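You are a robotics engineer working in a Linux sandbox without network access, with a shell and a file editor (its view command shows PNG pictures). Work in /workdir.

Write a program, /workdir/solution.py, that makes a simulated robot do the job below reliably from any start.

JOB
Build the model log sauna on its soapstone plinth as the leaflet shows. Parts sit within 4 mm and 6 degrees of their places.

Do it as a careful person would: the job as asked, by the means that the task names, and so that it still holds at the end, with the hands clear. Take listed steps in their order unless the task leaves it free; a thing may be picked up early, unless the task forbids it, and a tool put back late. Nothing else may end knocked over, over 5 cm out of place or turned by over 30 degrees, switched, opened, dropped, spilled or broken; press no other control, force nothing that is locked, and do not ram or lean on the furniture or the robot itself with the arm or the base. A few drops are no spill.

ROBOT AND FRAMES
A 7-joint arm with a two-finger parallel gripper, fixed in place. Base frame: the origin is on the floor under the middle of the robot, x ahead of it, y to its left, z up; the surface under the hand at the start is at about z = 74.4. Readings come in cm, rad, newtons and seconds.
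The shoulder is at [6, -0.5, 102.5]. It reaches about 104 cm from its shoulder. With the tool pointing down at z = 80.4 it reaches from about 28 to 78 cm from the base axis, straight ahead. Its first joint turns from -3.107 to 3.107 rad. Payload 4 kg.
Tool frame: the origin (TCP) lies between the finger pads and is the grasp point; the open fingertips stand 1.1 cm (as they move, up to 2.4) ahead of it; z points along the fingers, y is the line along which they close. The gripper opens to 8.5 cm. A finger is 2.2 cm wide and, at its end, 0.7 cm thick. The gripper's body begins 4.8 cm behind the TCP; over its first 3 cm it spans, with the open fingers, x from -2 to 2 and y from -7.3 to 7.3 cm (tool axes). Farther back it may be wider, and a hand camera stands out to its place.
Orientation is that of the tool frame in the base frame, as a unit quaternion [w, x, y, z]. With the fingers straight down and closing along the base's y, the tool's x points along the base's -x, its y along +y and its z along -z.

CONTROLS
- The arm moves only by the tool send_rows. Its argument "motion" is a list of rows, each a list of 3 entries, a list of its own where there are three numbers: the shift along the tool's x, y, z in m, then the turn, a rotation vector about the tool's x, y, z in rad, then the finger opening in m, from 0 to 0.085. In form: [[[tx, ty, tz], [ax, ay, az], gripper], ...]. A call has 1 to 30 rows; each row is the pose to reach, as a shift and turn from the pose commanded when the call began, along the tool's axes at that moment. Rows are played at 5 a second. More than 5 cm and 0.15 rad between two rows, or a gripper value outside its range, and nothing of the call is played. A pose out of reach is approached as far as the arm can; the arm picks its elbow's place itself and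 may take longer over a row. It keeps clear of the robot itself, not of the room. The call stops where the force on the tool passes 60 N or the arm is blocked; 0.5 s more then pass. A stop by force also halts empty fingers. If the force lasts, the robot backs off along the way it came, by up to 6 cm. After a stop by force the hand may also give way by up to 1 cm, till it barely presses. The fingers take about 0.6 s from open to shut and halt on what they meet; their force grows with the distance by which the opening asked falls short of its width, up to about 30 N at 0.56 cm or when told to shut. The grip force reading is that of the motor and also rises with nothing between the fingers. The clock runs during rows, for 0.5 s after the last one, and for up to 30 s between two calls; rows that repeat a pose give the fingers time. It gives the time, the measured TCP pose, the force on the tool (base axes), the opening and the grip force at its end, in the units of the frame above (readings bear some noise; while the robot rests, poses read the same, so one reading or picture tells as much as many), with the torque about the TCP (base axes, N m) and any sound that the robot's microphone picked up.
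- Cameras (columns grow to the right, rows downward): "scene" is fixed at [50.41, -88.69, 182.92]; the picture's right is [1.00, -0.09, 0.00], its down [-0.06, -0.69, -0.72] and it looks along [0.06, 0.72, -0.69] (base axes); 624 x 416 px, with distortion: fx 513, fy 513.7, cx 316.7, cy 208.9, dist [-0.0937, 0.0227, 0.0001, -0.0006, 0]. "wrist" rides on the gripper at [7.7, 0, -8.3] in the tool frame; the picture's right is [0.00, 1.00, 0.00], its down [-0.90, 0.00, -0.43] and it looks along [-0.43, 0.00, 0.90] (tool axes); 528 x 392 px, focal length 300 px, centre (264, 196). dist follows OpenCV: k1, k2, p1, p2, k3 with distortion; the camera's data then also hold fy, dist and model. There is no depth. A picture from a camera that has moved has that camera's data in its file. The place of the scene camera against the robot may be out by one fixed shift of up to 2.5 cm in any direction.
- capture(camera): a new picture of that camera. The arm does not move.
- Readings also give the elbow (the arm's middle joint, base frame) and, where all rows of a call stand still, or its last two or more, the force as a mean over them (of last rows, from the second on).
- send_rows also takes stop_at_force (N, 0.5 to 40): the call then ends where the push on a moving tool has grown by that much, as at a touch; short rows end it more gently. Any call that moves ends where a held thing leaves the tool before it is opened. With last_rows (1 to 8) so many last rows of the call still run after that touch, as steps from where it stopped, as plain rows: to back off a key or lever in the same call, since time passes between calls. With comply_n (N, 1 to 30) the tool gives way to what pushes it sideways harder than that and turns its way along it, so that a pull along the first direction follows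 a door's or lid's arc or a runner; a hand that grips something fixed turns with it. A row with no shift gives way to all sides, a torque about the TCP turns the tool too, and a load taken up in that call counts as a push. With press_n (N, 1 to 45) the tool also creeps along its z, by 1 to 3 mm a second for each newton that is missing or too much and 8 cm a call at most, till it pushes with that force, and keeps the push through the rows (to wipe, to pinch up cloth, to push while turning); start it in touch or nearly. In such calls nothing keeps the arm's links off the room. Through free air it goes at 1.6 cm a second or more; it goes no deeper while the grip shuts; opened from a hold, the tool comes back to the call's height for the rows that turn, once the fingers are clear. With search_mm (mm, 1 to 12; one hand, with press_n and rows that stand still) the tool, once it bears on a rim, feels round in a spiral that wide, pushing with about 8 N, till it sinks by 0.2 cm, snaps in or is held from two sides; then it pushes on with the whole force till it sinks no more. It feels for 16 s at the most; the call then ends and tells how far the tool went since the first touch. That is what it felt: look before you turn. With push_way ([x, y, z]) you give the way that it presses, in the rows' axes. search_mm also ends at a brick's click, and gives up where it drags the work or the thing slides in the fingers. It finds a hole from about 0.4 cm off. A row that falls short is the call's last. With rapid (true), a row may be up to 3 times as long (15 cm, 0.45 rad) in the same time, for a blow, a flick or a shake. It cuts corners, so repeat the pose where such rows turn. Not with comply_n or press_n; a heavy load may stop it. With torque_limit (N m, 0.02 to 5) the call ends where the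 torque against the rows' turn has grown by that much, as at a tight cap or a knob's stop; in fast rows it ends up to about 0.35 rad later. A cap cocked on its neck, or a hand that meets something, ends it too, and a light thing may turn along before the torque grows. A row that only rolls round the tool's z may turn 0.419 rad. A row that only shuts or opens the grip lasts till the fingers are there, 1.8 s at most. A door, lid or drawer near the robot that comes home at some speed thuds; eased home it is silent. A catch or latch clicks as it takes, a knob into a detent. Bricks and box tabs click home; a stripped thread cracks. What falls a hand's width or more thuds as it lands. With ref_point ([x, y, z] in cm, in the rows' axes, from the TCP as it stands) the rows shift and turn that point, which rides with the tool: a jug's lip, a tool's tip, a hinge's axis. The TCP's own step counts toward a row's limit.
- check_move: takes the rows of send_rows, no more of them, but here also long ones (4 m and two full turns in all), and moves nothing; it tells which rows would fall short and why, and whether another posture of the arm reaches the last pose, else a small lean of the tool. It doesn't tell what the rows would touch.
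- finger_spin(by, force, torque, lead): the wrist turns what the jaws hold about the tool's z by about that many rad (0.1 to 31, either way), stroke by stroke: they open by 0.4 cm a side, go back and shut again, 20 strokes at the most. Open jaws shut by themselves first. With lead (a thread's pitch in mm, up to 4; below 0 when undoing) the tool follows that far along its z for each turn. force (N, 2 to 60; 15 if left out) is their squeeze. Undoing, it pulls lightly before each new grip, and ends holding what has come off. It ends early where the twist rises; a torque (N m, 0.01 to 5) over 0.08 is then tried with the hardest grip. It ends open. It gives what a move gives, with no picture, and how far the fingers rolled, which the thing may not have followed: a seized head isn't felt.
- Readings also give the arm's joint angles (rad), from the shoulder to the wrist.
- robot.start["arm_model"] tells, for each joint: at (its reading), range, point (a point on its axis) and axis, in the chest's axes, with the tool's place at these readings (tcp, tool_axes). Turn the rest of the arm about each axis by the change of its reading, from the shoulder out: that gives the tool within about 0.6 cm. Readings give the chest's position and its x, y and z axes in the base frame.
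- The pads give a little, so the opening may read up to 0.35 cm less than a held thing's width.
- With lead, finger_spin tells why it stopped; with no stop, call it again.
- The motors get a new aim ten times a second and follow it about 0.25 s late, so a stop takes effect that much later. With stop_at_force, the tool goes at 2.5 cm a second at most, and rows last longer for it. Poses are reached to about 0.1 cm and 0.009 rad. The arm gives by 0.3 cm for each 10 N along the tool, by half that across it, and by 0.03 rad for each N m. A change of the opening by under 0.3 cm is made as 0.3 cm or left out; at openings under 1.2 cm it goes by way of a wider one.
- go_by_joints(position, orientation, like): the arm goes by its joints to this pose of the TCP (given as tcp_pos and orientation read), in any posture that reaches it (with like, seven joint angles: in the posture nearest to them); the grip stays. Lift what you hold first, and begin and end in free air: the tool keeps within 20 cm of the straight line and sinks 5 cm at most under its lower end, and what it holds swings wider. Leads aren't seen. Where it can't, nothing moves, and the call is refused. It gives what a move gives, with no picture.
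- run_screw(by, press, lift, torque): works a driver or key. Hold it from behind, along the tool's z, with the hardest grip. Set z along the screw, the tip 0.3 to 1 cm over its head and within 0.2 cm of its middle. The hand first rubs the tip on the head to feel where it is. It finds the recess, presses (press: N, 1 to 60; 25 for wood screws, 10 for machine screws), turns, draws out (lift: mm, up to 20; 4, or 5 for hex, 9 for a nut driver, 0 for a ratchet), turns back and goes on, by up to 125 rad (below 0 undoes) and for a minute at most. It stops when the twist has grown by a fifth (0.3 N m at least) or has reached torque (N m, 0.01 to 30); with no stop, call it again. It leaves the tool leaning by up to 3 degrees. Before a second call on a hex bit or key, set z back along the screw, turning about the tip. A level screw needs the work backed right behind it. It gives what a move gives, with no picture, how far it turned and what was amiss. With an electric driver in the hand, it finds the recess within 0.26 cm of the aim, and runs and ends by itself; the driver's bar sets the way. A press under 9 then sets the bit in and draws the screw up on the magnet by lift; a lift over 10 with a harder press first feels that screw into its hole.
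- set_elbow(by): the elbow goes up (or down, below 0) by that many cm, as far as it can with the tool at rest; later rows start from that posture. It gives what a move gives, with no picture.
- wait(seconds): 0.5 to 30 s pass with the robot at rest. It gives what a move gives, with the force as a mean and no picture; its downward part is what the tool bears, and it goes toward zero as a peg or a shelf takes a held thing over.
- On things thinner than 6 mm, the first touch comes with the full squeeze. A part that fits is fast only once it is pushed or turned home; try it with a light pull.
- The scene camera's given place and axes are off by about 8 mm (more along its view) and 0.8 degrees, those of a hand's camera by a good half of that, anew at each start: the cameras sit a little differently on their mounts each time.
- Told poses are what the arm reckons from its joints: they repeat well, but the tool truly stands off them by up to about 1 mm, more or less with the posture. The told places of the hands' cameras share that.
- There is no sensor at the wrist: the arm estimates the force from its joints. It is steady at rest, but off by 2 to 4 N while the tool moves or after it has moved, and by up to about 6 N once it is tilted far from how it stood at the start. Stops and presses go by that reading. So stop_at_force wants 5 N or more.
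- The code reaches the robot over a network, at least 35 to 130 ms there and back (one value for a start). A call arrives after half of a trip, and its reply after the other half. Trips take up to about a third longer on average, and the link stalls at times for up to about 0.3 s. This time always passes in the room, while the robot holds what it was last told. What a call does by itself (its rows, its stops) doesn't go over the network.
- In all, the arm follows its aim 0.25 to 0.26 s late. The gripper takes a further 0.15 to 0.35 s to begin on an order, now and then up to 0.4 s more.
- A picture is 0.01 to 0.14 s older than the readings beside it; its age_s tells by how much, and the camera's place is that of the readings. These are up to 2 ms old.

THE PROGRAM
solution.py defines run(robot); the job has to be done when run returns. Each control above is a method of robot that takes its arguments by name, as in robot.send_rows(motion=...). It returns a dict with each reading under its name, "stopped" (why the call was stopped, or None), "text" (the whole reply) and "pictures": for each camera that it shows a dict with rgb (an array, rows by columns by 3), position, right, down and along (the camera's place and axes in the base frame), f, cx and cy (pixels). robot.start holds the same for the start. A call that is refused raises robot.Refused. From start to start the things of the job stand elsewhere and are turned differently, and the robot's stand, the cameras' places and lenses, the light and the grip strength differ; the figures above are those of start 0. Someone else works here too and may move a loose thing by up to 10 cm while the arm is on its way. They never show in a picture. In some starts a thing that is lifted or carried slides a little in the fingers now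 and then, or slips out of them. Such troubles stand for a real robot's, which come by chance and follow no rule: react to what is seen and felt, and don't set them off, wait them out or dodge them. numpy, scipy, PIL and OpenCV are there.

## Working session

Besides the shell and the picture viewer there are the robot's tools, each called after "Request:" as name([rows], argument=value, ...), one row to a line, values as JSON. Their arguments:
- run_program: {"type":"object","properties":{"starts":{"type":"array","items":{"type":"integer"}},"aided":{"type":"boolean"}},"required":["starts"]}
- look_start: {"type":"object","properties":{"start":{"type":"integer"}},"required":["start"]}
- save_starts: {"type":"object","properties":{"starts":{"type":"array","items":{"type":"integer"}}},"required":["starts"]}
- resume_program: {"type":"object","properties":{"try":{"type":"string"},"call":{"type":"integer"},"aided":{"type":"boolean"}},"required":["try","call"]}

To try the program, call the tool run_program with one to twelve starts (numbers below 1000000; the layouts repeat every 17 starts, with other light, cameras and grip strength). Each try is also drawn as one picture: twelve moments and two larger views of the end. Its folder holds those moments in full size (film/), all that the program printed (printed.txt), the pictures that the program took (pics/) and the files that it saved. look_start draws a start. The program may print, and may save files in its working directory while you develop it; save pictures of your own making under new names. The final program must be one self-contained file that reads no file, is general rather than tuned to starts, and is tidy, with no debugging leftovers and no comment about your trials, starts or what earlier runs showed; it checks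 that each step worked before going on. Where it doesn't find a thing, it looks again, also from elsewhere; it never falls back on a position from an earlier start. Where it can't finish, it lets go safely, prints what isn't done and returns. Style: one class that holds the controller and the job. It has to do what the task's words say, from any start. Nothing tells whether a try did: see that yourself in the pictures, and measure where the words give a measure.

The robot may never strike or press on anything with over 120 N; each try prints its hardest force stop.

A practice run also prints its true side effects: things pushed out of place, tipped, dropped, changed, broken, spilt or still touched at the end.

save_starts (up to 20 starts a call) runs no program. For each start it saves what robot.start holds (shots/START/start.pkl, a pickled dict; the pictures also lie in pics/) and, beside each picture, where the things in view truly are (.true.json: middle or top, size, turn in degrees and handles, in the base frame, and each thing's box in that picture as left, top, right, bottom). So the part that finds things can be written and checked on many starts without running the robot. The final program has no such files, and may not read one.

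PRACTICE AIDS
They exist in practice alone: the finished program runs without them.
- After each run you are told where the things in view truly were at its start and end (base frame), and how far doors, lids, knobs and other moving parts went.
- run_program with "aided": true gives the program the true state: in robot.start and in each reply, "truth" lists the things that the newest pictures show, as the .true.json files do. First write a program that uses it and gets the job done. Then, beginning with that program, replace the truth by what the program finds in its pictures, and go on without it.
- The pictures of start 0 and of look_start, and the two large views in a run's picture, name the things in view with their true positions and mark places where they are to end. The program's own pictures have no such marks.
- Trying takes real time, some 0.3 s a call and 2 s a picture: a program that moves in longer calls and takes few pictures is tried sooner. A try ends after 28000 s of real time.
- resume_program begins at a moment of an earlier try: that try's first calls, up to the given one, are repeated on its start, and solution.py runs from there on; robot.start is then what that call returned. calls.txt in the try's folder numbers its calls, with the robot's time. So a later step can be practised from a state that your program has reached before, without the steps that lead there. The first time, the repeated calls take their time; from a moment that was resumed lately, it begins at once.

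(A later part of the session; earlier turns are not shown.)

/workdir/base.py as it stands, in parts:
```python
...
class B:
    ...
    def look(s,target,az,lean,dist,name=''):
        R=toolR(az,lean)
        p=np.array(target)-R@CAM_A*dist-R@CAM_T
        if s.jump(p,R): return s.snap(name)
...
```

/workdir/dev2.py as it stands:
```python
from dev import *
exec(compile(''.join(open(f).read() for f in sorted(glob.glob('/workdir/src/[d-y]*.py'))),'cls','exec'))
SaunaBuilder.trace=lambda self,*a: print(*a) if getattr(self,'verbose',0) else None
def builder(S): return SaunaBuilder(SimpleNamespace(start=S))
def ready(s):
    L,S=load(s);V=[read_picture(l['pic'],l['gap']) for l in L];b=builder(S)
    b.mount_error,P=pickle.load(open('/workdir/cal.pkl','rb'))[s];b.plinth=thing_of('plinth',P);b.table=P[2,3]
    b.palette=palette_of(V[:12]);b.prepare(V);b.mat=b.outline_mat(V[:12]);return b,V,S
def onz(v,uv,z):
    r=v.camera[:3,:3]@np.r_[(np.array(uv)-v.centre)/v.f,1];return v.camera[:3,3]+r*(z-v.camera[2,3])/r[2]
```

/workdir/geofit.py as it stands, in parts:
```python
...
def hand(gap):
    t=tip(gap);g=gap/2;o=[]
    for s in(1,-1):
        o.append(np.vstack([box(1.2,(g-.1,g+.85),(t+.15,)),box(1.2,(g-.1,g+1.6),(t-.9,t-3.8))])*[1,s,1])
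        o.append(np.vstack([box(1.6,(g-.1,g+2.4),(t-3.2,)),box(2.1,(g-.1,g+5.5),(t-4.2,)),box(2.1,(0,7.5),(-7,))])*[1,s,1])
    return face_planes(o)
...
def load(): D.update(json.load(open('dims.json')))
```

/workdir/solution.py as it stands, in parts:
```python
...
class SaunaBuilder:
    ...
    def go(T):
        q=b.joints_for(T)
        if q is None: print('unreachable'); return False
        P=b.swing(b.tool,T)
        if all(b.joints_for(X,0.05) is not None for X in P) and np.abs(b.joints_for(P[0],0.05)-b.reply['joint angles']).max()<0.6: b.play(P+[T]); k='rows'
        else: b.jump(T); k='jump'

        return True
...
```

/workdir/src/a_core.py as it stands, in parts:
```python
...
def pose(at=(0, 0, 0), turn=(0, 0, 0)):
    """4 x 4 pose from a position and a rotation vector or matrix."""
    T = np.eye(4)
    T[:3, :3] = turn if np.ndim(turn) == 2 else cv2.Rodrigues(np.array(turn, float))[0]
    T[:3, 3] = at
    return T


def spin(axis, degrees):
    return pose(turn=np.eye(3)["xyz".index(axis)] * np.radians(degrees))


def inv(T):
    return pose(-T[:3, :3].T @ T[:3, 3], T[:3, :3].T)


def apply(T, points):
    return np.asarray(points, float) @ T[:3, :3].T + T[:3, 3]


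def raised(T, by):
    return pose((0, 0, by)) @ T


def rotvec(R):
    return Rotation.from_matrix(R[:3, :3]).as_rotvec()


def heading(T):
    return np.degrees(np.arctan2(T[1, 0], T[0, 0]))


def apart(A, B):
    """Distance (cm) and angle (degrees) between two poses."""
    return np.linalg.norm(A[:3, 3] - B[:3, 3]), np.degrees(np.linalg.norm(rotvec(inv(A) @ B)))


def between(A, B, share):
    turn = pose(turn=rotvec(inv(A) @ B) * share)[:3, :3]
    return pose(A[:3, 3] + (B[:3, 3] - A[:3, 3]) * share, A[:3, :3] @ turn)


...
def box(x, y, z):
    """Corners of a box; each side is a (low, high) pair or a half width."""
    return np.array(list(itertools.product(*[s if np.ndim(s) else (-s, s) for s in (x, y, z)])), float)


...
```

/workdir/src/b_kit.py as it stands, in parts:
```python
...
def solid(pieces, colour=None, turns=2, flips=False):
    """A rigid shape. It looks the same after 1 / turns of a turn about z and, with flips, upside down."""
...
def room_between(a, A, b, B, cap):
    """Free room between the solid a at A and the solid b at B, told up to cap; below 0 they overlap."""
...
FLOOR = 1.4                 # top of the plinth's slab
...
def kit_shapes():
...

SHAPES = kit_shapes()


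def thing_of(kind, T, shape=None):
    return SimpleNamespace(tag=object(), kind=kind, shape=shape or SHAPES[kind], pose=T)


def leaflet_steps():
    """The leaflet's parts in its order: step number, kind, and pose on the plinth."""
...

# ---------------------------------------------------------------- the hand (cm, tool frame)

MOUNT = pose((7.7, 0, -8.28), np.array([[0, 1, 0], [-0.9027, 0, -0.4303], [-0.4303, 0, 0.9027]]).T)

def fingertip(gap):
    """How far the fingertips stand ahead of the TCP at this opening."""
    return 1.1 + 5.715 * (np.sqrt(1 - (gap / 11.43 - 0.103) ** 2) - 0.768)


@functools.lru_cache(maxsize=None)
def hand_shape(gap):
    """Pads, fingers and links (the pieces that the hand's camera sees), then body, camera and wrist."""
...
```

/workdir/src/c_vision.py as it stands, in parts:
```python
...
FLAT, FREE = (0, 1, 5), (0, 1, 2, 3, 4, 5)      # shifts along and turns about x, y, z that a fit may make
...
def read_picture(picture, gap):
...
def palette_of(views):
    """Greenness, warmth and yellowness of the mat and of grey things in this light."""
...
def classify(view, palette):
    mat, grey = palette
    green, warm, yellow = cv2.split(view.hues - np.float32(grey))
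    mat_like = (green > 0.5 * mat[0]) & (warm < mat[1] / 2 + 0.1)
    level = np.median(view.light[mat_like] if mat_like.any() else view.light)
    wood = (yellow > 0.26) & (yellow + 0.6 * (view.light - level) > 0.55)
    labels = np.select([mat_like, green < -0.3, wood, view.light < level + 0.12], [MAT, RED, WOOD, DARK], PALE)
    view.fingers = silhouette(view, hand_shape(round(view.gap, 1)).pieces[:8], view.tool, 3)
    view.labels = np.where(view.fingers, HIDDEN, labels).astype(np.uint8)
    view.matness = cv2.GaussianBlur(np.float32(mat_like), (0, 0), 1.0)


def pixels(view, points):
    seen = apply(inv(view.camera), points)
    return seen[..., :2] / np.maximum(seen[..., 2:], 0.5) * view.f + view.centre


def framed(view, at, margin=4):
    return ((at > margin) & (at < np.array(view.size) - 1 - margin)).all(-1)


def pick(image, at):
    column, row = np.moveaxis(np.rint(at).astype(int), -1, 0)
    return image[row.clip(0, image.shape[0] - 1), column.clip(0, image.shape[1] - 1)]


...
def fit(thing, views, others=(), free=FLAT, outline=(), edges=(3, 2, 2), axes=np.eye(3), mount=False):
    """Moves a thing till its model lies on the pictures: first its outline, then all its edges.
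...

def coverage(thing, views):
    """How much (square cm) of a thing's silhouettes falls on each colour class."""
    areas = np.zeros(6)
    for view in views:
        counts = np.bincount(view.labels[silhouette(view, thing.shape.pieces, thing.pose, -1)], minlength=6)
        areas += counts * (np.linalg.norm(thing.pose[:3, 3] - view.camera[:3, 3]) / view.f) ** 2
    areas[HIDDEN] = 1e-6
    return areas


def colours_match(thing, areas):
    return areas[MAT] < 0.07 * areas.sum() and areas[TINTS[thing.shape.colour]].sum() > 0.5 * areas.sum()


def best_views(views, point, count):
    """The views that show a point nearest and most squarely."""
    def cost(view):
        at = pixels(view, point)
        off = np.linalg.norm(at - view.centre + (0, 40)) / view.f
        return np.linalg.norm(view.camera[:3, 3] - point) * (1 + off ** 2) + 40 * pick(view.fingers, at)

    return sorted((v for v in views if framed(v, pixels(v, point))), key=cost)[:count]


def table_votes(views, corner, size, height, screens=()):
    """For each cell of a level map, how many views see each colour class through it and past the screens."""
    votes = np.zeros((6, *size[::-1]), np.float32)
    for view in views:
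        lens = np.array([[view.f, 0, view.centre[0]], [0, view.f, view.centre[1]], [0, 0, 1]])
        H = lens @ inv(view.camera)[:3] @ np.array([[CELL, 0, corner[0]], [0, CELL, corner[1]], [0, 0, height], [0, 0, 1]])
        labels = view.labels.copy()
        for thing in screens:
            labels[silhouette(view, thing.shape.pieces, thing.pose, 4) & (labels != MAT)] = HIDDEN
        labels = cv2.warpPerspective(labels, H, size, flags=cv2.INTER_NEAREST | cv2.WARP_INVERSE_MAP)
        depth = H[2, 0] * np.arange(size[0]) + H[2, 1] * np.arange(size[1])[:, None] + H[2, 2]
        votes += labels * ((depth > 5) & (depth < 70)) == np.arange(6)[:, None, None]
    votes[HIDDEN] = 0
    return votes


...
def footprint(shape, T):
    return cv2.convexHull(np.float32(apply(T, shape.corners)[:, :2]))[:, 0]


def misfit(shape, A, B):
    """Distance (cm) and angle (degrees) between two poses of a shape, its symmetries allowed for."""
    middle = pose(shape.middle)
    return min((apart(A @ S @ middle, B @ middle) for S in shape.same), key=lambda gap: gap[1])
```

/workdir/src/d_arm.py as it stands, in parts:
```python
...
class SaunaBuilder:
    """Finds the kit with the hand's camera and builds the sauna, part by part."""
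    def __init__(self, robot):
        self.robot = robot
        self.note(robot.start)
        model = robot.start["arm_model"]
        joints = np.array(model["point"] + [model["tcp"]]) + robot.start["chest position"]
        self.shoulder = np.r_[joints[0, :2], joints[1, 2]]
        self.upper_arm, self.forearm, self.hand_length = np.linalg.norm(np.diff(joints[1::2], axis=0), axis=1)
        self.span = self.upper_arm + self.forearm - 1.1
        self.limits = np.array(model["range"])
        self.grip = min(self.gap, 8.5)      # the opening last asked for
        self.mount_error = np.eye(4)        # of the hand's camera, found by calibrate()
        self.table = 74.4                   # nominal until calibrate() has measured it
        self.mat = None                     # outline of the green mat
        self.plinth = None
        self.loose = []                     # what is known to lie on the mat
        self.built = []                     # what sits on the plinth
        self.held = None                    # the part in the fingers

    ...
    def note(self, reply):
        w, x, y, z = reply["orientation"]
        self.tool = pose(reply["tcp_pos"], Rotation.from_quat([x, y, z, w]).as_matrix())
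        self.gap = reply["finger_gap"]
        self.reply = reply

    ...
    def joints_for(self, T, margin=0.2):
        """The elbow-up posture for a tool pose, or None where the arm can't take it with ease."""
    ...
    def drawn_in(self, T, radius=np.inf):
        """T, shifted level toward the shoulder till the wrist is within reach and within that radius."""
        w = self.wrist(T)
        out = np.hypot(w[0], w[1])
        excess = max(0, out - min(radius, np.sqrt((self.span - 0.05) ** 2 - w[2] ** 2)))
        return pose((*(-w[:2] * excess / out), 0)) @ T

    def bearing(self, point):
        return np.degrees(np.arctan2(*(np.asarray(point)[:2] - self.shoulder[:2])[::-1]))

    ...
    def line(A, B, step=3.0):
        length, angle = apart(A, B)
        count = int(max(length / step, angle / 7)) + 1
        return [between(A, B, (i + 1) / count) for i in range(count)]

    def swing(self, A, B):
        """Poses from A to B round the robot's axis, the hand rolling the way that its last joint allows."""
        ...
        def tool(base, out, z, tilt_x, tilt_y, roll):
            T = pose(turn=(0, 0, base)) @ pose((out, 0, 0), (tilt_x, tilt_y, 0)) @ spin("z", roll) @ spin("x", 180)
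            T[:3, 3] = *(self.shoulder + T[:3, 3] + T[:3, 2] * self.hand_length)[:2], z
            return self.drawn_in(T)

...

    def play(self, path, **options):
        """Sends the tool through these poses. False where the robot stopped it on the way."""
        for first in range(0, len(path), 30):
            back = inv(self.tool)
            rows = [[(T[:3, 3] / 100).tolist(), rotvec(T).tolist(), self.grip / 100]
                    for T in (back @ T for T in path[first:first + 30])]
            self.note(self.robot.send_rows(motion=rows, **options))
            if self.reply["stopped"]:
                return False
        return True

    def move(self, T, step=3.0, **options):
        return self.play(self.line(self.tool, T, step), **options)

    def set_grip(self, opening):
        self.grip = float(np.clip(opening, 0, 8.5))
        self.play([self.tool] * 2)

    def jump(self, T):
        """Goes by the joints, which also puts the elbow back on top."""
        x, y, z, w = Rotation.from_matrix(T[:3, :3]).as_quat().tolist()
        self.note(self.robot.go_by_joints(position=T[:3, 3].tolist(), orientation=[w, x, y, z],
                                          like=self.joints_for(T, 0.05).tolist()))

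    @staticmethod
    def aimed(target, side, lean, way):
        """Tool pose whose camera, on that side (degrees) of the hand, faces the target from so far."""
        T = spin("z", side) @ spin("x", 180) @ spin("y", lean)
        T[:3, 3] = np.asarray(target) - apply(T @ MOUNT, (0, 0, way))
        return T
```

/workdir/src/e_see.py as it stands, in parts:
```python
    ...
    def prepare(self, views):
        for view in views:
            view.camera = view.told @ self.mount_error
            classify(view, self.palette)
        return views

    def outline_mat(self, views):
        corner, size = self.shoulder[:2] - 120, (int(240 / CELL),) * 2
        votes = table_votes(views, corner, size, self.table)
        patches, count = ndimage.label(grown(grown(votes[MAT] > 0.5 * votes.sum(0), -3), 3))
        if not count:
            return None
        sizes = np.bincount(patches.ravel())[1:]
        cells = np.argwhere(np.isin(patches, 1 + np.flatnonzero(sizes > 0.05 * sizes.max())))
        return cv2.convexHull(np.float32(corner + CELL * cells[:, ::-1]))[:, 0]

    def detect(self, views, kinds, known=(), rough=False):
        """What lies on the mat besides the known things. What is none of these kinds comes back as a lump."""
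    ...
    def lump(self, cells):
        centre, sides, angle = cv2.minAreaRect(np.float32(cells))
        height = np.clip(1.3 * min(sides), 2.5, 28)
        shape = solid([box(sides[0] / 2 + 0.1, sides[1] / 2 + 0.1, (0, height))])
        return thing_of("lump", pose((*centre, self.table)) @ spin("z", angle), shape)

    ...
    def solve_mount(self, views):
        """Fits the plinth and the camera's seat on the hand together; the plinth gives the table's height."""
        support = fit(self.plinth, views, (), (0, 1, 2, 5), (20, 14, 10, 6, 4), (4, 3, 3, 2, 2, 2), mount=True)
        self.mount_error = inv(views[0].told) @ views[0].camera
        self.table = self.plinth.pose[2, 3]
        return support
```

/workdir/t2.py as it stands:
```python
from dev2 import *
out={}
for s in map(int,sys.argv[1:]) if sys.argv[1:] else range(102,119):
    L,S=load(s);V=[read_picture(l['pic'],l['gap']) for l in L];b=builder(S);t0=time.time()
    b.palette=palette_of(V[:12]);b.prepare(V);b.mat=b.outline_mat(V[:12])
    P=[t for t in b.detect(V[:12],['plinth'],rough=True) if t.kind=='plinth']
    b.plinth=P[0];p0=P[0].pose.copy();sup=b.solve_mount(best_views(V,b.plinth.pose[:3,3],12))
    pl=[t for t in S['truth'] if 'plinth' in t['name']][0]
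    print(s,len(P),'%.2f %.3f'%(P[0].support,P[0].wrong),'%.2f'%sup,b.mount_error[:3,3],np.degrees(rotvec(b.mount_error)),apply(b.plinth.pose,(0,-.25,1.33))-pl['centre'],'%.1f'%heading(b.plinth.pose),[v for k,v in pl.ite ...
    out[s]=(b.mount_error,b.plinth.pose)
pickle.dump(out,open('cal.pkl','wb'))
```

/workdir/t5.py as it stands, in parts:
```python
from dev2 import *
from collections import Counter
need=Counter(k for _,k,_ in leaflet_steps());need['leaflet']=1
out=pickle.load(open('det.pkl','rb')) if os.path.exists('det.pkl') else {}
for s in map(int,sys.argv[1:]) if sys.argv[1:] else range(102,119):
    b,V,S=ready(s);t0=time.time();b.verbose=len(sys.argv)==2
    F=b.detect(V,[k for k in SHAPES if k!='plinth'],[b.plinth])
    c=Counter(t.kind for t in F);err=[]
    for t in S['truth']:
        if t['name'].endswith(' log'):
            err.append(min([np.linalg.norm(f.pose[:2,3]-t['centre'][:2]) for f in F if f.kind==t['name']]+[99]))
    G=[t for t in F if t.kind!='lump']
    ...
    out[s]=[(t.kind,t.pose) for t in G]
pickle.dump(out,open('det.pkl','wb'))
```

View /workdir/v/m.png

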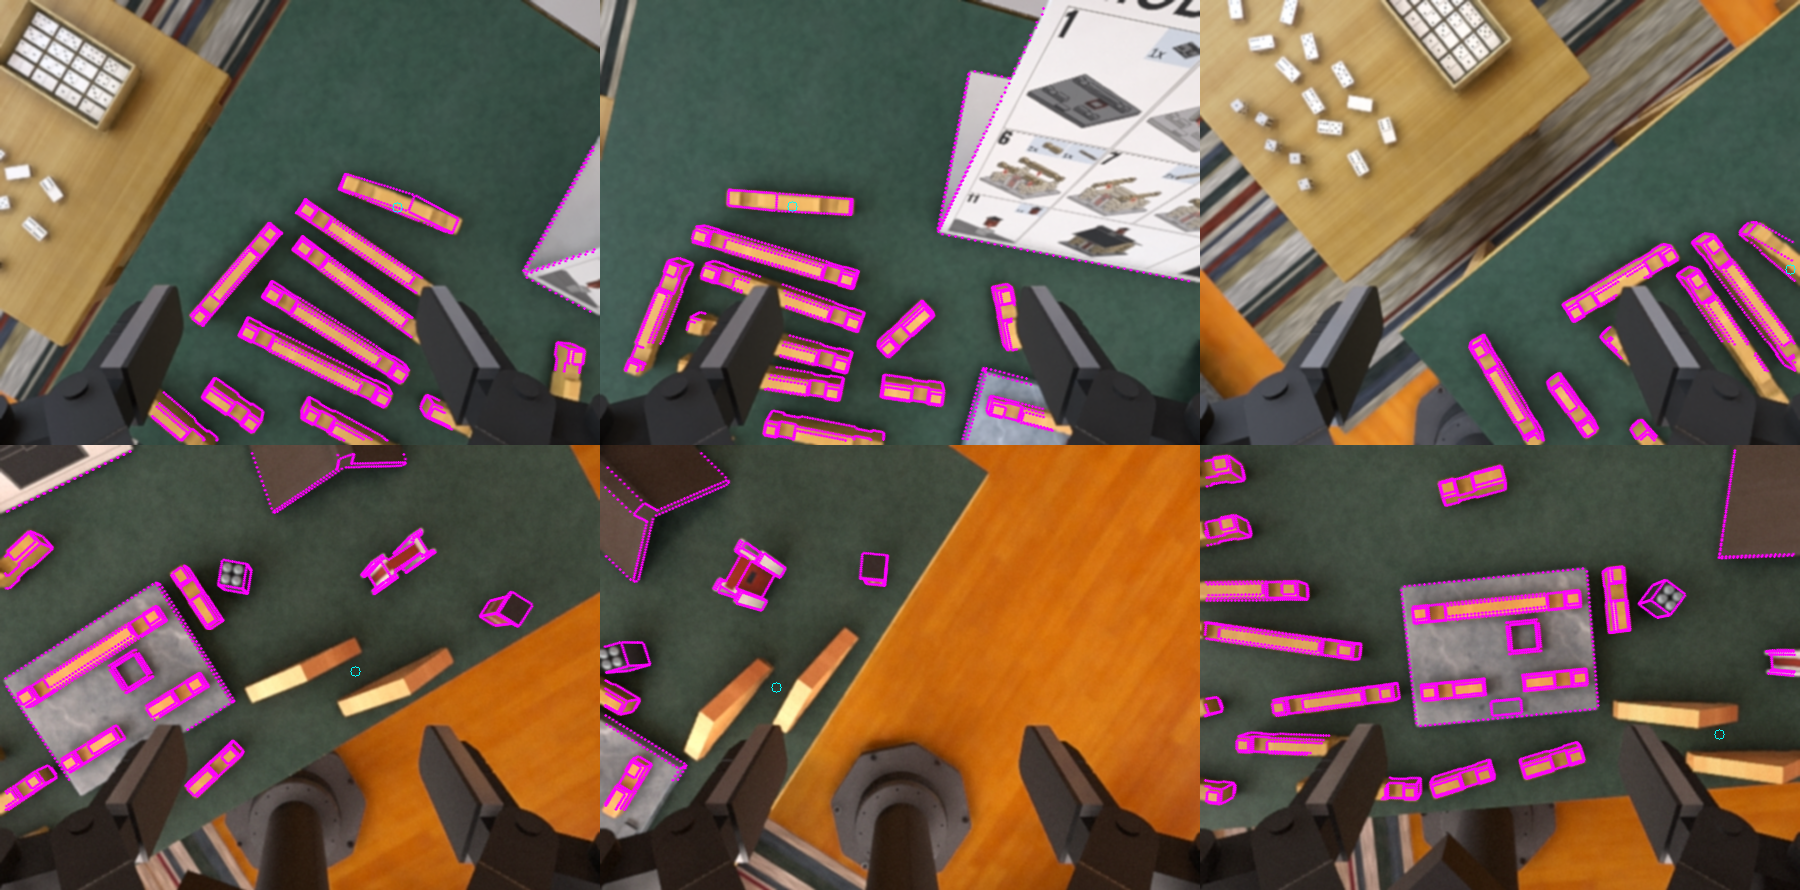

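```bash
cd /workdir && python3 - <<'E'
s=open('src/c_vision.py').read()
s=s.replace('''    wood = (yellow > 0.26)''','''    mat_like &= view.light < min(level + 0.9, 5.35)
    wood = (yellow > 0.26)''')
old=s[s.index("def best_views"):s.index("def table_votes")]
new='''def best_views(views, point, count):
    """The views that show a point nearest and most squarely, and from different sides."""
    def cost(view):
        at, way = pixels(view, point), view.camera[:3, 3] - point
        off = np.linalg.norm(at - view.centre + (0, 40)) / view.f
        alike = sum(np.exp(-3 * np.linalg.norm(unit(way) - unit(v.camera[:3, 3] - point))) for v in chosen)
        return np.linalg.norm(way) * (1 + off ** 2) + 40 * pick(view.fingers, at) + 50 * alike

    chosen, left = [], [v for v in views if framed(v, pixels(v, point))]
    while left and len(chosen) < count:
        chosen.append(left.pop(int(np.argmin([cost(v) for v in left]))))
    return chosen


'''
s=s.replace(old,new)
s=s.replace('''def coverage(thing''','''def hunt(thing, views, others, free, frame, sweeps):
    """Like fit, for a thing that may be well off: tries each sweep of displacements (in frame) in turn."""
    most = fit(thing, views, others, free, edges=(5, 3, 2), axes=frame[:3, :3])
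    for sweep in sweeps:
        start = thing.pose
        for change in sweep:
            trial = thing_of(thing.kind, frame @ change @ inv(frame) @ start)
            support = fit(trial, views, others, free, edges=(6, 3, 2), axes=frame[:3, :3])
            if support > most + 0.015:
                thing.pose, most = trial.pose, support
    return most


def coverage(thing''')
open('src/c_vision.py','w').write(s)

s=open('src/a_core.py').read()
s=s.replace('''def raised(T, by):''','''def unit(vector):
    return np.asarray(vector, float) / np.linalg.norm(vector)


def raised(T, by):''')
open('src/a_core.py','w').write(s)

s=open('src/b_kit.py').read()
s=s.replace('''

# ---------------------------------------------------------------- the hand''','''

def pinches(kind):
    """Where the pads can hold a part: cost, point, closing axis, width, and how far the tips go past the point."""
    if kind.endswith("log"):
        spots = {"long log": (0, -1.2, 1.2, -2.4, 2.4, -4.4, 4.4), "short log": (0, -1.1, 1.1, -2.1, 2.1),
                 "stub log": (-1.45,)}[kind]
        return [(0.2 * abs(x), (x, 0, 1.25), axis, width, 0.75) for x in spots for axis, width in ((1, 1.8), (2, 2.5))]
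    return {
        "gable": [(0.3 * abs(x), (x, 0, 4 - 0.5 * abs(x)), 1, 1.8, 1.2) for x in (0, -2.2, 2.2, -4.4, 4.4)],
        "door": [(0, (0, 0, 5.2), 1, 1.2, 1.0)] + [(1.5, (x, 0, 5), 1, 2.66, 1.0) for x in (-2.25, 2.25)],
        "stove": [(0, (0, 0, 2.1), axis, 2.74, 0.9) for axis in (0, 1)],
        "chimney": [(0, (0, 0, 4.2), axis, 2.64, 1.3) for axis in (0, 1)],
        "roof": [(0, (0, 0, 6.9), 1, 2.96, 1.3), (3, (0, 0, 7.6), 0, 2.96, 0.3)],
    }[kind]


# ---------------------------------------------------------------- the hand''',1)
s=s.replace("@functools.lru_cache(maxsize=None)\ndef hand_shape","@functools.cache\ndef hand_shape")
open('src/b_kit.py','w').write(s)

s=open('src/d_arm.py').read()
s=s.replace("        self.note(robot.start)\n","        self.note(robot.start)\n        self.aim = self.tool                # the pose last commanded\n")
s=s.replace("        self.mat = None  ","        self.palette = None\n        self.mat = None  ")
old=s[s.index("    def play(self"):s.index("    def jump(self")]
new='''    def play(self, path, **options):
        """Sends the tool through these poses. False where the robot stopped it on the way."""
        for first in range(0, len(path), 30):
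            back, poses = inv(self.aim), path[first:first + 30]
            rows = [[(T[:3, 3] / 100).tolist(), rotvec(T).tolist(), self.grip / 100] for T in (back @ T for T in poses)]
            self.note(self.robot.send_rows(motion=rows, **options))
            short, askew = apart(self.tool, poses[-1])
            if self.reply["stopped"] or short > 0.5 or askew > 2 or "ound" in self.reply["text"]: self.trace("  play", "%.2f %.1f" % (short, askew), self.reply["text"][:400].replace("\\n", " | "))  #D
            self.aim = self.tool if self.reply["stopped"] or short > 0.6 or askew > 2.5 else poses[-1]
            if self.reply["stopped"]:
                return False
        return True

    def move(self, T, step=3.0, **options):
        return self.play(self.line(self.aim, T, step), **options)

    def settle(self, T):
        """Brings the measured pose, not just the commanded one, to T."""
        for _ in range(4):
            short, askew = apart(self.tool, T)
            self.trace("  settle %.3f %.2f" % (short, askew))  #D
            if short < 0.03 and askew < 0.2 or not self.move(T @ inv(self.tool) @ self.aim, 1.0):
                return

    def set_grip(self, opening):
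        self.grip = float(np.clip(opening, 0, 8.5))
        self.play([self.aim] * 2)

    def things(self):
        return self.loose + self.built + ([self.plinth] if self.plinth else [])

    def room(self, shape, T, cap, without=None):
        """Free room between a solid at T and the things on the table, told up to cap."""
        corners = apply(T, shape.corners)
        room = cap
        for thing in self.things():
            other = apply(thing.pose, thing.shape.corners)
            if thing is not without and (other.min(0) - cap < corners.max(0)).all() \\
                    and (other.max(0) + cap > corners.min(0)).all():
                room = min(room, room_between(shape, T, thing.shape, thing.pose, cap))
        return room

    def headroom(self, shape, T):
        return apply(T, shape.corners)[:, 2].min() - self.table

    def is_clear(self, T, margin):
        """Whether the forearm, the hand and what it holds keep that margin from everything."""
        wrist = self.wrist(T)
        forearm = pose(self.shoulder + wrist, Rotation.align_vectors([-wrist], [[1, 0, 0]])[0].as_matrix())
        solids = [(hand_shape(round(max(self.gap, self.grip), 1)), T), (FOREARM, forearm)]
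        solids += [(self.held.shape, T @ self.hold)] if self.held else []
        return all(min(self.headroom(*solid), self.room(*solid, margin)) >= margin for solid in solids)

    def travel(self, T):
        """Takes the hand to T, over whatever stands on the way."""
        path = [self.aim] + self.swing(self.aim, T)
        needed = [P[2, 3] + next((up for up in range(36) if self.is_clear(self.drawn_in(raised(P, up)), 1.8)), 36)
                  for P in path]
        index = np.arange(len(path))
        heights = (needed - 2.5 * (np.abs(index[:, None] - index) - 1).clip(0)).max(1)
        stops = [self.drawn_in(raised(P, z - P[2, 3])) for P, z in zip(path, heights)]
        stops = [self.aim, stops[0], *stops, stops[-1], T]
        return self.play([P for A, B in zip(stops, stops[1:]) for P in self.line(A, B, 4.8)])

'''
s=s.replace(old,new).replace("count = int(max(length / step, angle / 7)) + 1","count = int(max(length / step, angle / 8.3)) + 1")
s=s.replace('''like=self.joints_for(T, 0.05).tolist()))
''','''like=self.joints_for(T, 0.05).tolist()))
        self.aim = self.tool
''')
open('src/d_arm.py','w').write(s)
open('src/b_kit.py','a').write('''

FOREARM = solid([box((0, 40), 5, 5)])
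''')

s=open('src/e_see.py').read()
s=s.replace("height = np.clip(1.3 * min(sides), 2.5, 28)","height = np.clip(1.3 * min(sides), 2.5, 29 if max(sides) > 30 else 8)")
s=s.replace('''    def outline_mat(''','''    def look(self):
        view = read_picture(self.robot.capture(camera="wrist")["pictures"]["wrist"], self.gap)
        self.snapshot(view)  #D
        return self.prepare([view])[0]

    def look_at(self, point, side=0, lean=25, way=45):
        """A view of a point; side turns the camera from the outer side of the hand. None if there is no room."""
        for more in (0, 6, 12, 20, 30):
            T = self.aimed(point, self.bearing(point) + side, lean + more, way)
            if self.joints_for(T) is not None and self.is_clear(T, 2) and self.travel(T):
                return self.look()
        return None

    def outline_mat(''')
s+='''
    def sweep(self):
        """Views from above of as much of the mat as the hand can get over."""
        spots = [(*(self.shoulder + apply(spin("z", angle), (radius, 0, 0)))[:2], self.table)
                 for radius, step in ((36, 34), (58, 22), (80, 17)) for angle in np.arange(-7, 8) * step if abs(angle) < 125]
        views = [self.look()]
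        while True:
            self.mat = self.outline_mat(views)
            if self.mat is None:
                wanted = [spot for spot in spots if abs(self.bearing(spot)) < 70]
            else:
                wanted = [spot for spot in spots if cv2.pointPolygonTest(self.mat, spot[:2], True) > -3]
            if not wanted:
                return views
            spot = min(wanted, key=lambda at: np.linalg.norm(at[:2] - views[-1].camera[:2, 3]))
            spots.remove(spot)
            views += filter(None, [self.look_at(spot)])

    def survey(self):
        """Finds the plinth and the loose things, and calibrates the camera on the plinth."""
        self.palette = palette_of([read_picture(self.robot.start["pictures"]["wrist"], self.gap)])
        self.move(self.drawn_in(raised(self.aim, max(0, self.table + 34 - self.aim[2, 3]))))
        T = self.aimed((*self.aim[:2, 3], self.table), self.bearing(self.aim[:2, 3]), 25, 45)
        self.jump(self.drawn_in(T))
        views = self.sweep()
        self.palette = palette_of(views)
        self.prepare(views)
        plinths = [t for t in self.detect(views, ["plinth"], rough=True) if t.kind == "plinth"]
        self.plinth = plinths[0]
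        middle = self.plinth.pose[:3, 3] + (0, 0, FLOOR)
        self.solve_mount(best_views(views, middle, 8))
        self.loose = self.detect(self.prepare(views), ["leaflet", "roof"], [self.plinth], rough=True)
        sides = ((-150, 5, 25), (-75, -10, 25), (0, 25, 27), (75, 0, 25), (150, -10, 25))
        close = list(filter(None, [self.look_at(middle, *side) for side in sides]))
        support = self.solve_mount(close + best_views(views, middle, 8))
        self.loose = self.detect(self.prepare(views + close), LOOSE_KINDS, [self.plinth])
        self.trace("survey", len(views), len(close), "%.2f" % support, self.plinth.pose[:3, 3], sorted((t.kind, sum(o.kind == t.kind for o in self.loose)) for t in {t.kind: t for t in self.loose}.values()))  #D

    def confirm(self, thing, views):
        """Whether a loose thing is about where it was thought to be; if so, its pose is brought up to date."""
        trial = thing_of(thing.kind, thing.pose)
        others = [t for t in self.things() if t is not thing and t.kind != "lump"]
        support = fit(trial, views, others, FLAT, (8, 4), (3, 2, 2))
        self.trace("  confirm", thing.kind, "%.2f" % support, "%.2f %.1f" % apart(trial.pose, thing.pose), coverage(trial, views).round())  #D
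        if support < 0.42 or not colours_match(trial, coverage(trial, views)) or apart(trial.pose, thing.pose)[0] > 0.6:
            return False
        thing.pose = trial.pose
        return True

    def rescan(self):
        views = self.sweep()
        self.loose = self.detect(views, LOOSE_KINDS, [self.plinth, *self.built])
        self.trace("rescan", sorted((t.kind, sum(o.kind == t.kind for o in self.loose)) for t in {t.kind: t for t in self.loose}.values()))  #D

    def measure_hold(self, view):
        """Finds how the held part sits in the fingers, where it may have slid or swung."""
        self.held.pose = view.tool @ self.hold
        pads = view.tool @ pose((0, 0, 1.4))
        slides = [pose((x, 0, 0)) for x in np.arange(-1.5, 1.6, 0.3)]
        sags = [pose((0, 0, z)) @ spin("y", a) for z in (0, 0.6) for a in (-14, -7, 0, 7, 14)]
        support = hunt(self.held, [view], (), (0, 1, 2, 4, 5), pads, [slides, sags, slides[3:-3]])
        change = inv(view.tool) @ self.held.pose @ inv(self.hold)  #D
        self.trace("  hold %.2f" % support, apply(change, (0, 0, 1.4)) - (0, 0, 1.4), np.degrees(rotvec(change)), self.gap)  #D
        if support > 0.3:
            self.hold = inv(view.tool) @ self.held.pose
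        return support > 0.3
'''
open('src/e_see.py','w').write(s)
s=open('src/b_kit.py').read()
s=s.replace("SHAPES = kit_shapes()\n","SHAPES = kit_shapes()\nLOOSE_KINDS = [kind for kind in SHAPES if kind != \"plinth\"]\n")
open('src/b_kit.py','w').write(s)
E
cat > src/f_plan.py <<'E'

    # ------------------------------------------------------------ planning

    def grasps(self, part):
        """Ways of gripping a part that the arm can reach, the plainest first.

        The hand leans about its closing axis. For a far part it may also come askew or tilted,
        so that the closing pads turn the part to themselves.
        """
        tilts = (0, -12, 12, -24, 24, -36, 36) if part.kind == "gable" else (0, -12, 12)
        skews = (0, -15, 15, -30, 30, -45, 45) if part.shape.colour == "wood" else (0, -12, 12)
        ways = itertools.product(pinches(part.kind), (1, -1), range(-55, 56, 5), skews, tilts)
        ways = [(way[0][0] + abs(way[2]) / 20 + abs(way[3]) / 10 + abs(way[4]) / 6 + 2 * any(way[3:]), way) for way in ways]
        for cost, ((_, point, axis, width, bite), side, lean, skew, tilt) in sorted(ways, key=lambda way: way[0]):
            y = side * part.pose[:3, axis]
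            if abs(y[2]) > 0.7:
                continue
            z = unit(y * y[2] - (0, 0, 1))
            square = pose(apply(part.pose, point), np.c_[np.cross(y, z), y, z])
            pads = square @ spin("z", skew) @ spin("x", tilt)
            T = pads @ spin("y", lean) @ pose((0, 0, bite - fingertip(width)))
            if self.joints_for(T) is None:
                continue
            slant = np.radians(max(abs(skew), abs(tilt)))
            least = (width + 3.6 * np.sin(slant)) / np.cos(slant)
            low = min(self.headroom(hand_shape(round(gap, 1)), T) for gap in (width, least + 1))
            T = pose(pads[:3, 2] * max(0, 0.3 - low) / pads[2, 2]) @ T
            turned = pads @ inv(square) @ part.pose
            if low > 0.1 - bite:
                yield SimpleNamespace(part=part, cost=cost, tool=T, way_in=pads[:3, 2], width=width, least=least,
                                      hold=inv(T) @ turned, turned=turned)

    def tightness(self, grasp):
        """Chooses the opening for a grasp and tells what its lack of room costs."""
        options = []
        for spare, cost in ((1.6, 0), (0.9, 0.3)):
            gap = round(min(grasp.least + spare, 8.5), 1)
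            room = min(self.room(hand_shape(gap), pose(-back * grasp.way_in) @ grasp.tool, 0.6, grasp.part)
                       for back in (0, 2.5))
            options.append((cost + 3 * (0.6 - room) + 20 * max(0, 0.1 - room), gap))
        cost, grasp.opening = min(options)
        if apart(grasp.turned, grasp.part.pose)[1] > 1:
            swept = [between(grasp.part.pose, grasp.turned, share) for share in (0.3, 0.65, 1)]
            cost += 10 * (0.5 - min(self.room(grasp.part.shape, T, 0.5, grasp.part) for T in swept))
        return cost

    def seating(self, part, hold, width, goal):
        """The cost and the part's pose for the best way to set it, held so, on goal."""
        best = np.inf, None
        for same in part.shape.same:
            T = goal @ same @ inv(hold)
            joints = self.joints_for(T) if T[2, 2] < -0.5 else None
            if joints is not None and self.joints_for(raised(T, 7)) is not None:
                hands = [hand_shape(round(width + spare, 1)) for spare in (0, RELEASE)]
                room = min(min(self.room(hand, T, 0.5, part), self.headroom(hand, T) + 0.2) for hand in hands)
                cost = 6 * (0.5 - room) + 0.1 * abs(joints[6])
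                if room > 0.05 and cost < best[0]:
                    best = cost, same
        return best

    def choose(self, parts, goal):
        """The best grasp on any of these parts for getting it to goal, or None."""
        best, least = None, 30
        for part in parts:
            for grasp in self.grasps(part):
                if grasp.cost >= least:
                    break
                cost = grasp.cost + self.tightness(grasp)
                if cost < least:
                    cost += min(self.seating(part, grasp.hold, grasp.width, goal)[0], 5)
                if cost < least:
                    best, least = grasp, cost
        if best: self.trace("choose", best.part.kind, best.part.pose[:3, 3], "cost %.2f %.2f" % (best.cost, least), best.opening, best.hold[:3, 3], best.tool[:3, 2])  #D
        return best

    def free_spot(self):
        """An upright pose on a clear, near part of the mat on which the held part can be set, or None."""
        part, spots = self.held, []
        now = self.aim @ self.hold
        for radius, angle, turn in itertools.product(range(42, 70, 4), range(-60, 61, 4), range(-90, 91, 30)):
            at = self.shoulder + apply(spin("z", self.bearing(now[:3, 3]) + angle), (radius, 0, 0))
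            T = pose((*at[:2], self.table)) @ spin("z", heading(now) + angle + turn)
            spots.append((np.linalg.norm(at[:2] - now[:2, 3]) + abs(turn) / 6, T))
        spots.sort(key=lambda spot: spot[0])
        for margin, (_, T) in itertools.product((3, 1.5), spots):
            if all(cv2.pointPolygonTest(self.mat, p.tolist(), True) > margin for p in footprint(part.shape, T)) \
                    and self.room(part.shape, T, margin) >= margin and self.seating(part, self.hold, self.width, T)[0] < 2:
                return T
        return None
E
cat > src/g_job.py <<'E'

    # ------------------------------------------------------------ handling

    def holding(self):
        if self.held and self.gap < self.width - 0.6:
            self.trace("LOST", self.held.kind, self.tool[:3, 3], self.gap)  #D
            self.held = None
        return self.held is not None

    def rise(self, by):
        self.move(self.drawn_in(raised(self.aim, by)), 2.0)

    def take(self, grasp):
        """Looks at a part from close by, grips it and lifts it."""
        part, before = grasp.part, grasp.part.pose
        self.grip = grasp.opening
        self.travel(self.drawn_in(raised(pose(-4 * grasp.tool[:3, 2]) @ grasp.tool, 9 if part.kind == "roof" else 5)))
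        if not self.confirm(part, [self.look()]):
            return False
        T = part.pose @ inv(before) @ grasp.tool
        above = pose(-3.5 * grasp.way_in) @ T
        self.move(above, 2.0)
        if not self.move(T, 1.0, stop_at_force=8):
            self.move(above)
            return False
        self.trace("  at", (inv(T) @ self.tool)[:3, 3], np.array(self.reply["joint angles"]), self.joints_for(T, 0.0))  #D
        self.set_grip(grasp.width - 1.1)
        self.trace("  gap", self.gap, self.reply["grip_force"], self.reply["wrist_force"])  #D
        if abs(self.gap - grasp.width) > 0.55:
            self.set_grip(grasp.opening)
            self.move(above)
            return False
        self.loose.remove(part)
        self.held, self.hold, self.width = part, grasp.hold, grasp.width
        self.rise(4.5)
        return self.holding()

    def set_down(self, goal, base=None):
        """Lowers the held part onto goal and lets go. With base, goal is a pose on that thing."""
        part = self.held
        target = base.pose @ goal if base else goal
        same = self.seating(part, self.hold, self.width, target)[1]
        entry = next(up for up in np.arange(0.75, 30, 0.25) if self.room(part.shape, raised(target, up), 0.4) >= 0.4)
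        self.travel(raised(target @ same @ inv(self.hold), entry + 1.5))
        for attempt in range(4):
            if not self.holding():
                return False
            view = self.look()
            self.measure_hold(view)
            if base:
                trial = thing_of(base.kind, base.pose)
                support = fit(trial, [view], [part, *(t for t in self.built if t is not base)], edges=(4, 3, 2))
                self.trace("  base %.2f" % support, (inv(base.pose) @ trial.pose)[:2, 3], "%.2f" % heading(inv(base.pose) @ trial.pose))  #D
            T = target @ same @ inv(self.hold)
            self.settle(raised(T, entry))
            free = self.move(raised(self.aim, -entry), 0.4, stop_at_force=8)
            self.trace("  down", free, self.tool[:3, 3] - T[:3, 3], "%.2f" % apart(T, self.tool)[1], self.reply["wrist_force"])  #D
            if not self.holding():
                return False
            self.measure_hold(self.look())
            off, askew = misfit(part.shape, part.pose, target)
            self.trace("  seat %.2f %.1f" % (off, askew), (inv(target) @ part.pose @ inv(same))[:3, 3])  #D
            if off < 0.3 and askew < 3:
                break
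            self.rise(T[2, 3] + entry + 1.5 - self.aim[2, 3])
        else:
            return False
        self.set_grip(self.width + RELEASE)
        self.held = None
        self.move(raised(self.aim, 3), 1.0)
        self.rise(6)
        return True

    def add(self, kind, seat):
        """One go at putting a part of this kind on its seat."""
        grasp = self.choose([t for t in self.loose if t.kind == kind], self.plinth.pose @ seat)
        if not grasp or not self.take(grasp):
            self.rescan()
            return False
        part = self.held
        if self.seating(part, self.hold, self.width, self.plinth.pose @ seat)[1] is not None and grasp.cost < 2 \
                and self.set_down(seat, self.plinth):
            support = fit(part, [self.look()], self.things(), FREE, edges=(5, 3, 2, 2))
            self.trace("  placed %.2f" % support, "%.2f %.1f" % misfit(part.shape, part.pose, self.plinth.pose @ seat))  #D
            part.pose = self.plinth.pose @ seat
            self.built.append(part)
            return True
        if self.holding():
            self.measure_hold(self.look())
            spot = self.free_spot()
            self.trace("  park", spot[:3, 3])  #D
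            if self.set_down(spot):
                part.pose = spot
                self.loose.append(part)
                return False
        self.rescan()
        return False

    def build(self):
        self.survey()
        for step, kind, seat in leaflet_steps():
            if not any(self.add(kind, seat) for _ in range(4)):
                print(f"Not done: the {kind} of step {step} and all that follows it.")
                return
        self.rise(10)
E
cat > src/z_run.py <<'E'


def run(robot):
    SaunaBuilder(robot).build()
E
cat > devtail.py <<'E'


# ---- development only
import pickle, time, traceback
np.set_printoptions(precision=2, suppress=True, linewidth=250)
class Counted:
    def __init__(s, r): s.r = r; s.n = 0; s.start = r.start; s.Refused = r.Refused; s.truth = {}
    def __getattr__(s, name):
        def call(**k):
            s.n += 1; out = getattr(s.r, name)(**k)
            if out.get('truth') and name == 'capture': s.truth[s.n] = out['truth']
            return out
        return call
_log = None; _snaps = {}; _states = {}
def _trace(self, *a): print("%4d" % self.robot.n, *a, file=_log, flush=True)
def _pack(t): return t and (t.kind, t.pose.copy(), t.shape.pieces if t.kind == 'lump' else None)
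def _snapshot(self, view):
    _snaps[self.robot.n] = dict(gap=self.gap, grip=self.grip, mount_error=self.mount_error, palette=self.palette, table=self.table, mat=self.mat,
        plinth=_pack(self.plinth), loose=[_pack(t) for t in self.loose], built=[_pack(t) for t in self.built], held=_pack(self.held),
        hold=getattr(self, 'hold', None), width=getattr(self, 'width', None), told=view.told)
SaunaBuilder.trace = _trace; SaunaBuilder.snapshot = _snapshot
def restore(b, st):
    un = lambda p: p and thing_of(p[0], p[1], p[2] and solid(p[2]))
    for k in ('grip', 'mount_error', 'palette', 'table', 'mat', 'hold', 'width'): setattr(b, k, st[k])
    b.plinth = un(st['plinth']); b.held = un(st['held']); b.loose = [un(p) for p in st['loose']]; b.built = [un(p) for p in st['built']]
def run(robot):
    global _log
    _log = open('trace.txt', 'w'); t0 = time.time(); c0 = time.process_time()
    b = SaunaBuilder(Counted(robot))
    try:
        if 'EXPERIMENT' in globals(): EXPERIMENT(b)
        else: b.build()
    except Exception:
        b.trace(traceback.format_exc()); print(traceback.format_exc()[-400:])
    pickle.dump((_snaps, b.robot.truth), open('snaps.pkl', 'wb'))
    print('built', len(b.built), 'calls', b.robot.n, 'real %.0f cpu %.0f' % (time.time() - t0, time.process_time() - c0), 'lost', open('trace.txt').read().count('LOST'))
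E
cat > mk.sh <<'E'
#!/bin/bash
# ./mk.sh dev [extra.py] -> solution with traces ; ./mk.sh -> clean
cd /workdir
if [ "$1" = dev ]; then cat src/*.py devtail.py $2 > solution.py; else cat src/*.py | grep -v '#D$' > solution.py; fi
python3 -c "import ast;ast.parse(open('solution.py').read())" && wc -l solution.py
E
chmod +x mk.sh; sed -i 's/^FOREARM = solid(\[box((0, 40), 5, 5)\])/&\nRELEASE = 0.7               # by how much the fingers open to let go/' src/b_kit.py
./mk.sh dev; python3 t5.py 115 117 102 103 | cut -c1-200
cat > t10.py <<'E'
from dev2 import *
D=pickle.load(open('det.pkl','rb'))
np.set_printoptions(precision=2)
for s in map(int,sys.argv[1:]):
    b,V,S=ready(s);b.loose=[thing_of(k,T) for k,T in D[s]];t0=time.time();b.verbose=len(sys.argv)==2;o=[]
    for st,k,seat in leaflet_steps():
        g=b.choose([t for t in b.loose if t.kind==k],b.plinth.pose@seat)
        if g is None: o.append(k[:2]+':NONE');b.built.append(thing_of(k,b.plinth.pose@seat));continue
        o.append('%s:%.1f/%.1f/%.1f'%(k[:2],g.cost,b.tightness(g),b.seating(g.part,g.hold,g.width,b.plinth.pose@seat)[0]))
        b.loose.remove(g.part);g.part.pose=b.plinth.pose@seat;b.built.append(g.part)
    print(s,' '.join(o),'%.0fs'%(time.time()-t0))
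E
python3 t10.py 102
```

```text
1125 solution.py
115 miss {'short log': 1} extra {'gable': 1} tipped [] err 20.87 minsup 0.54 gable wrong 0.024 stove [] 10s
117 miss {} extra {} tipped [] err 0.13 minsup 0.48 stub log wrong 0.001 stove [] 11s
102 miss {} extra {} tipped [] err 0.13 minsup 0.75 short log wrong 0.012 stove [] 10s
103 miss {} extra {} tipped [] err 0.13 minsup 0.58 stub log wrong 0.027 stove [] 10s
choose stove [ 81.25 -25.97  74.37] cost 3.95 6.10 5.2 [-0.54  0.    3.5 ] [ 0.22 -0.13 -0.97]
choose door [ 78.89 -17.97  74.37] cost 0.50 0.63 2.8 [-0.9  -0.    6.55] [ 0.16 -0.06 -0.98]
choose short log [30.16 33.11 74.37] cost 0.00 0.04 3.4 [-0.    0.    2.92] [ 0.  0. -1.]
choose short log [33.06 15.64 74.37] cost 0.92 2.65 3.4 [2.29 0.   2.53] [ 0.1  -0.14 -0.98]
choose stub log [59.14 30.39 74.37] cost 1.04 2.68 3.4 [1.74 0.   2.56] [-0.22  0.14 -0.97]
choose stub log [47.15 59.58 74.37] cost 1.04 2.60 3.4 [ 1.74 -0.    2.56] [ 0.19  0.17 -0.97]
choose long log [42.62 47.49 74.37] cost 0.24 0.49 3.4 [1.2  0.   2.92] [ 0.  0. -1.]
choose short log [40.16 20.75 74.37] cost 0.00 0.04 3.4 [-0.    0.    2.92] [ 0.  0. -1.]
choose short log [62.05 34.54 74.37] cost 0.00 0.78 3.4 [0.   0.   2.92] [ 0.  0. -1.]
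choose stub log [55.67 50.03 74.37] cost 0.29 1.30 3.4 [-1.45 -0.    2.92] [ 0.  0. -1.]
choose stub log [66.9  22.02 74.37] cost 0.29 1.28 3.4 [1.45 0.   2.92] [ 0.  0. -1.]
choose long log [41.23 42.44 74.37] cost 0.48 1.22 2.7 [-2.4   0.    2.92] [ 0.  0. -1.]
choose short log [21.85 27.49 74.37] cost 0.00 1.73 2.7 [-0.    0.    2.92] [ 0.  0. -1.]
choose short log [23.25 31.61 74.37] cost 0.00 0.06 3.4 [ 0.   -0.    2.92] [ 0.  0. -1.]
choose long log [35.27 36.64 74.37] cost 0.00 1.78 2.7 [0.   0.   2.92] [ 0.  0. -1.]
choose long log [35.34 42.24 74.37] cost 0.00 0.10 3.4 [0.   0.   2.92] [ 0.  0. -1.]
choose gable [72.09 -9.19 74.37] cost 0.00 0.04 3.4 [ 0.   -0.    5.22] [ 0.  0. -1.]
choose gable [ 93.16 -23.22  74.37] cost 8.00 8.06 6.4 [0.   0.   5.22] [ 0.56 -0.18 -0.81]
choose roof [86.68 -1.56 74.37] cost 1.25 1.33 4.6 [ 2.92 -0.    7.31] [ 0.32 -0.28 -0.91]
choose chimney [ 64.28 -15.29  74.37] cost 0.00 0.05 4.2 [-0.    0.    5.28] [ 0.  0. -1.]
102 st:4.0/0.8/1.4 do:0.5/0.0/0.1 sh:0.0/0.0/0.0 sh:0.9/0.0/1.7 st:1.0/0.0/1.6 st:1.0/0.0/1.6 lo:0.2/0.1/0.1 sh:0.0/0.0/0.0 sh:0.0/0.0/0.8 st:0.3/0.0/1.0 st:0.3/0.0/1.0 lo:0.5/0.6/0.1 sh:0.0/1.7/0.0 sh:0.0/0.0/0.1 lo:0.0/1.7/0.1 lo:0.0/0.0/0.1 ga:0.0/0.0/0.0 ga:8.0/0.0/0.1 ro:1.2/0.0/0.1 ch:0.0/0.0/0.1 14s
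```

Request:
run_program(starts=[104], aided=true)

```text
start 104: the program ran to its end; ended at 732 s after 503 calls; force stops 0; side effects: none; picture: runs/008_start104/film.png
truly, at the start (base frame, cm): soapstone plinth middle [49.2, 28.4, 74.6], turned -55.0 degrees; short log middle [12.9, 49.9, 74.6], turned -44.0 degrees; short log middle [26.0, 36.2, 74.6], turned -43.0 degrees; short log middle [21.4, 46.7, 74.6], turned -42.0 degrees; short log middle [26.3, 30.5, 74.6], turned 135.0 degrees; short log middle [20.9, 56.0, 74.6], turned -43.0 degrees; short log middle [33.5, 42.8, 74.6], turned -35.0 degrees; long log middle [29.1, 53.9, 74.6], turned -45.0 degrees; long log middle [30.2, 58.6, 74.6], turned -43.0 degrees; long log middle [32.3, 62.4, 74.6], turned -44.0 degrees; long log middle [36.1, 75.8, 74.6], turned -75.0 degrees; stub log middle [43.0, 47.5, 74.6], turned 62.0 degrees; stub log middle [53.4, 54.3, 74.6], turned -95.0 degrees; stub log middle [46.7, 62.9, 74.6], turned 42.0 degrees; stub log middle [54.9, 44.6, 74.6], turned -167.0 degrees; log gable middle [47.9, 9.2, 76.2], turned -49.0 degrees
truly, at the end (base frame, cm): soapstone plinth middle [49.2, 28.4, 74.6], turned -55.0 degrees; short log middle [53.3, 23.1, 76.0], turned 35.0 degrees; short log middle [53.3, 23.1, 81.1], turned 35.0 degrees; short log middle [53.3, 23.0, 78.6], turned 35.0 degrees; long log middle [53.1, 31.2, 79.8], turned 125.0 degrees; long log middle [53.1, 31.2, 82.4], turned 125.0 degrees; long log middle [53.1, 31.2, 77.3], turned -55.0 degrees; long log middle [45.7, 26.0, 82.4], turned -55.0 degrees; stub log middle [49.1, 21.2, 79.8], turned -55.0 degrees; stub log middle [49.1, 21.3, 77.3], turned -55.0 degrees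; log gable middle [53.3, 23.0, 85.4], turned 35.0 degrees; dark model roof middle [49.4, 28.6, 87.4], turned -55.0 degrees; model chimney middle [41.2, 16.3, 74.5], turned -42.0 degrees
built 20 calls 503 real 705 cpu 39 lost 0
```

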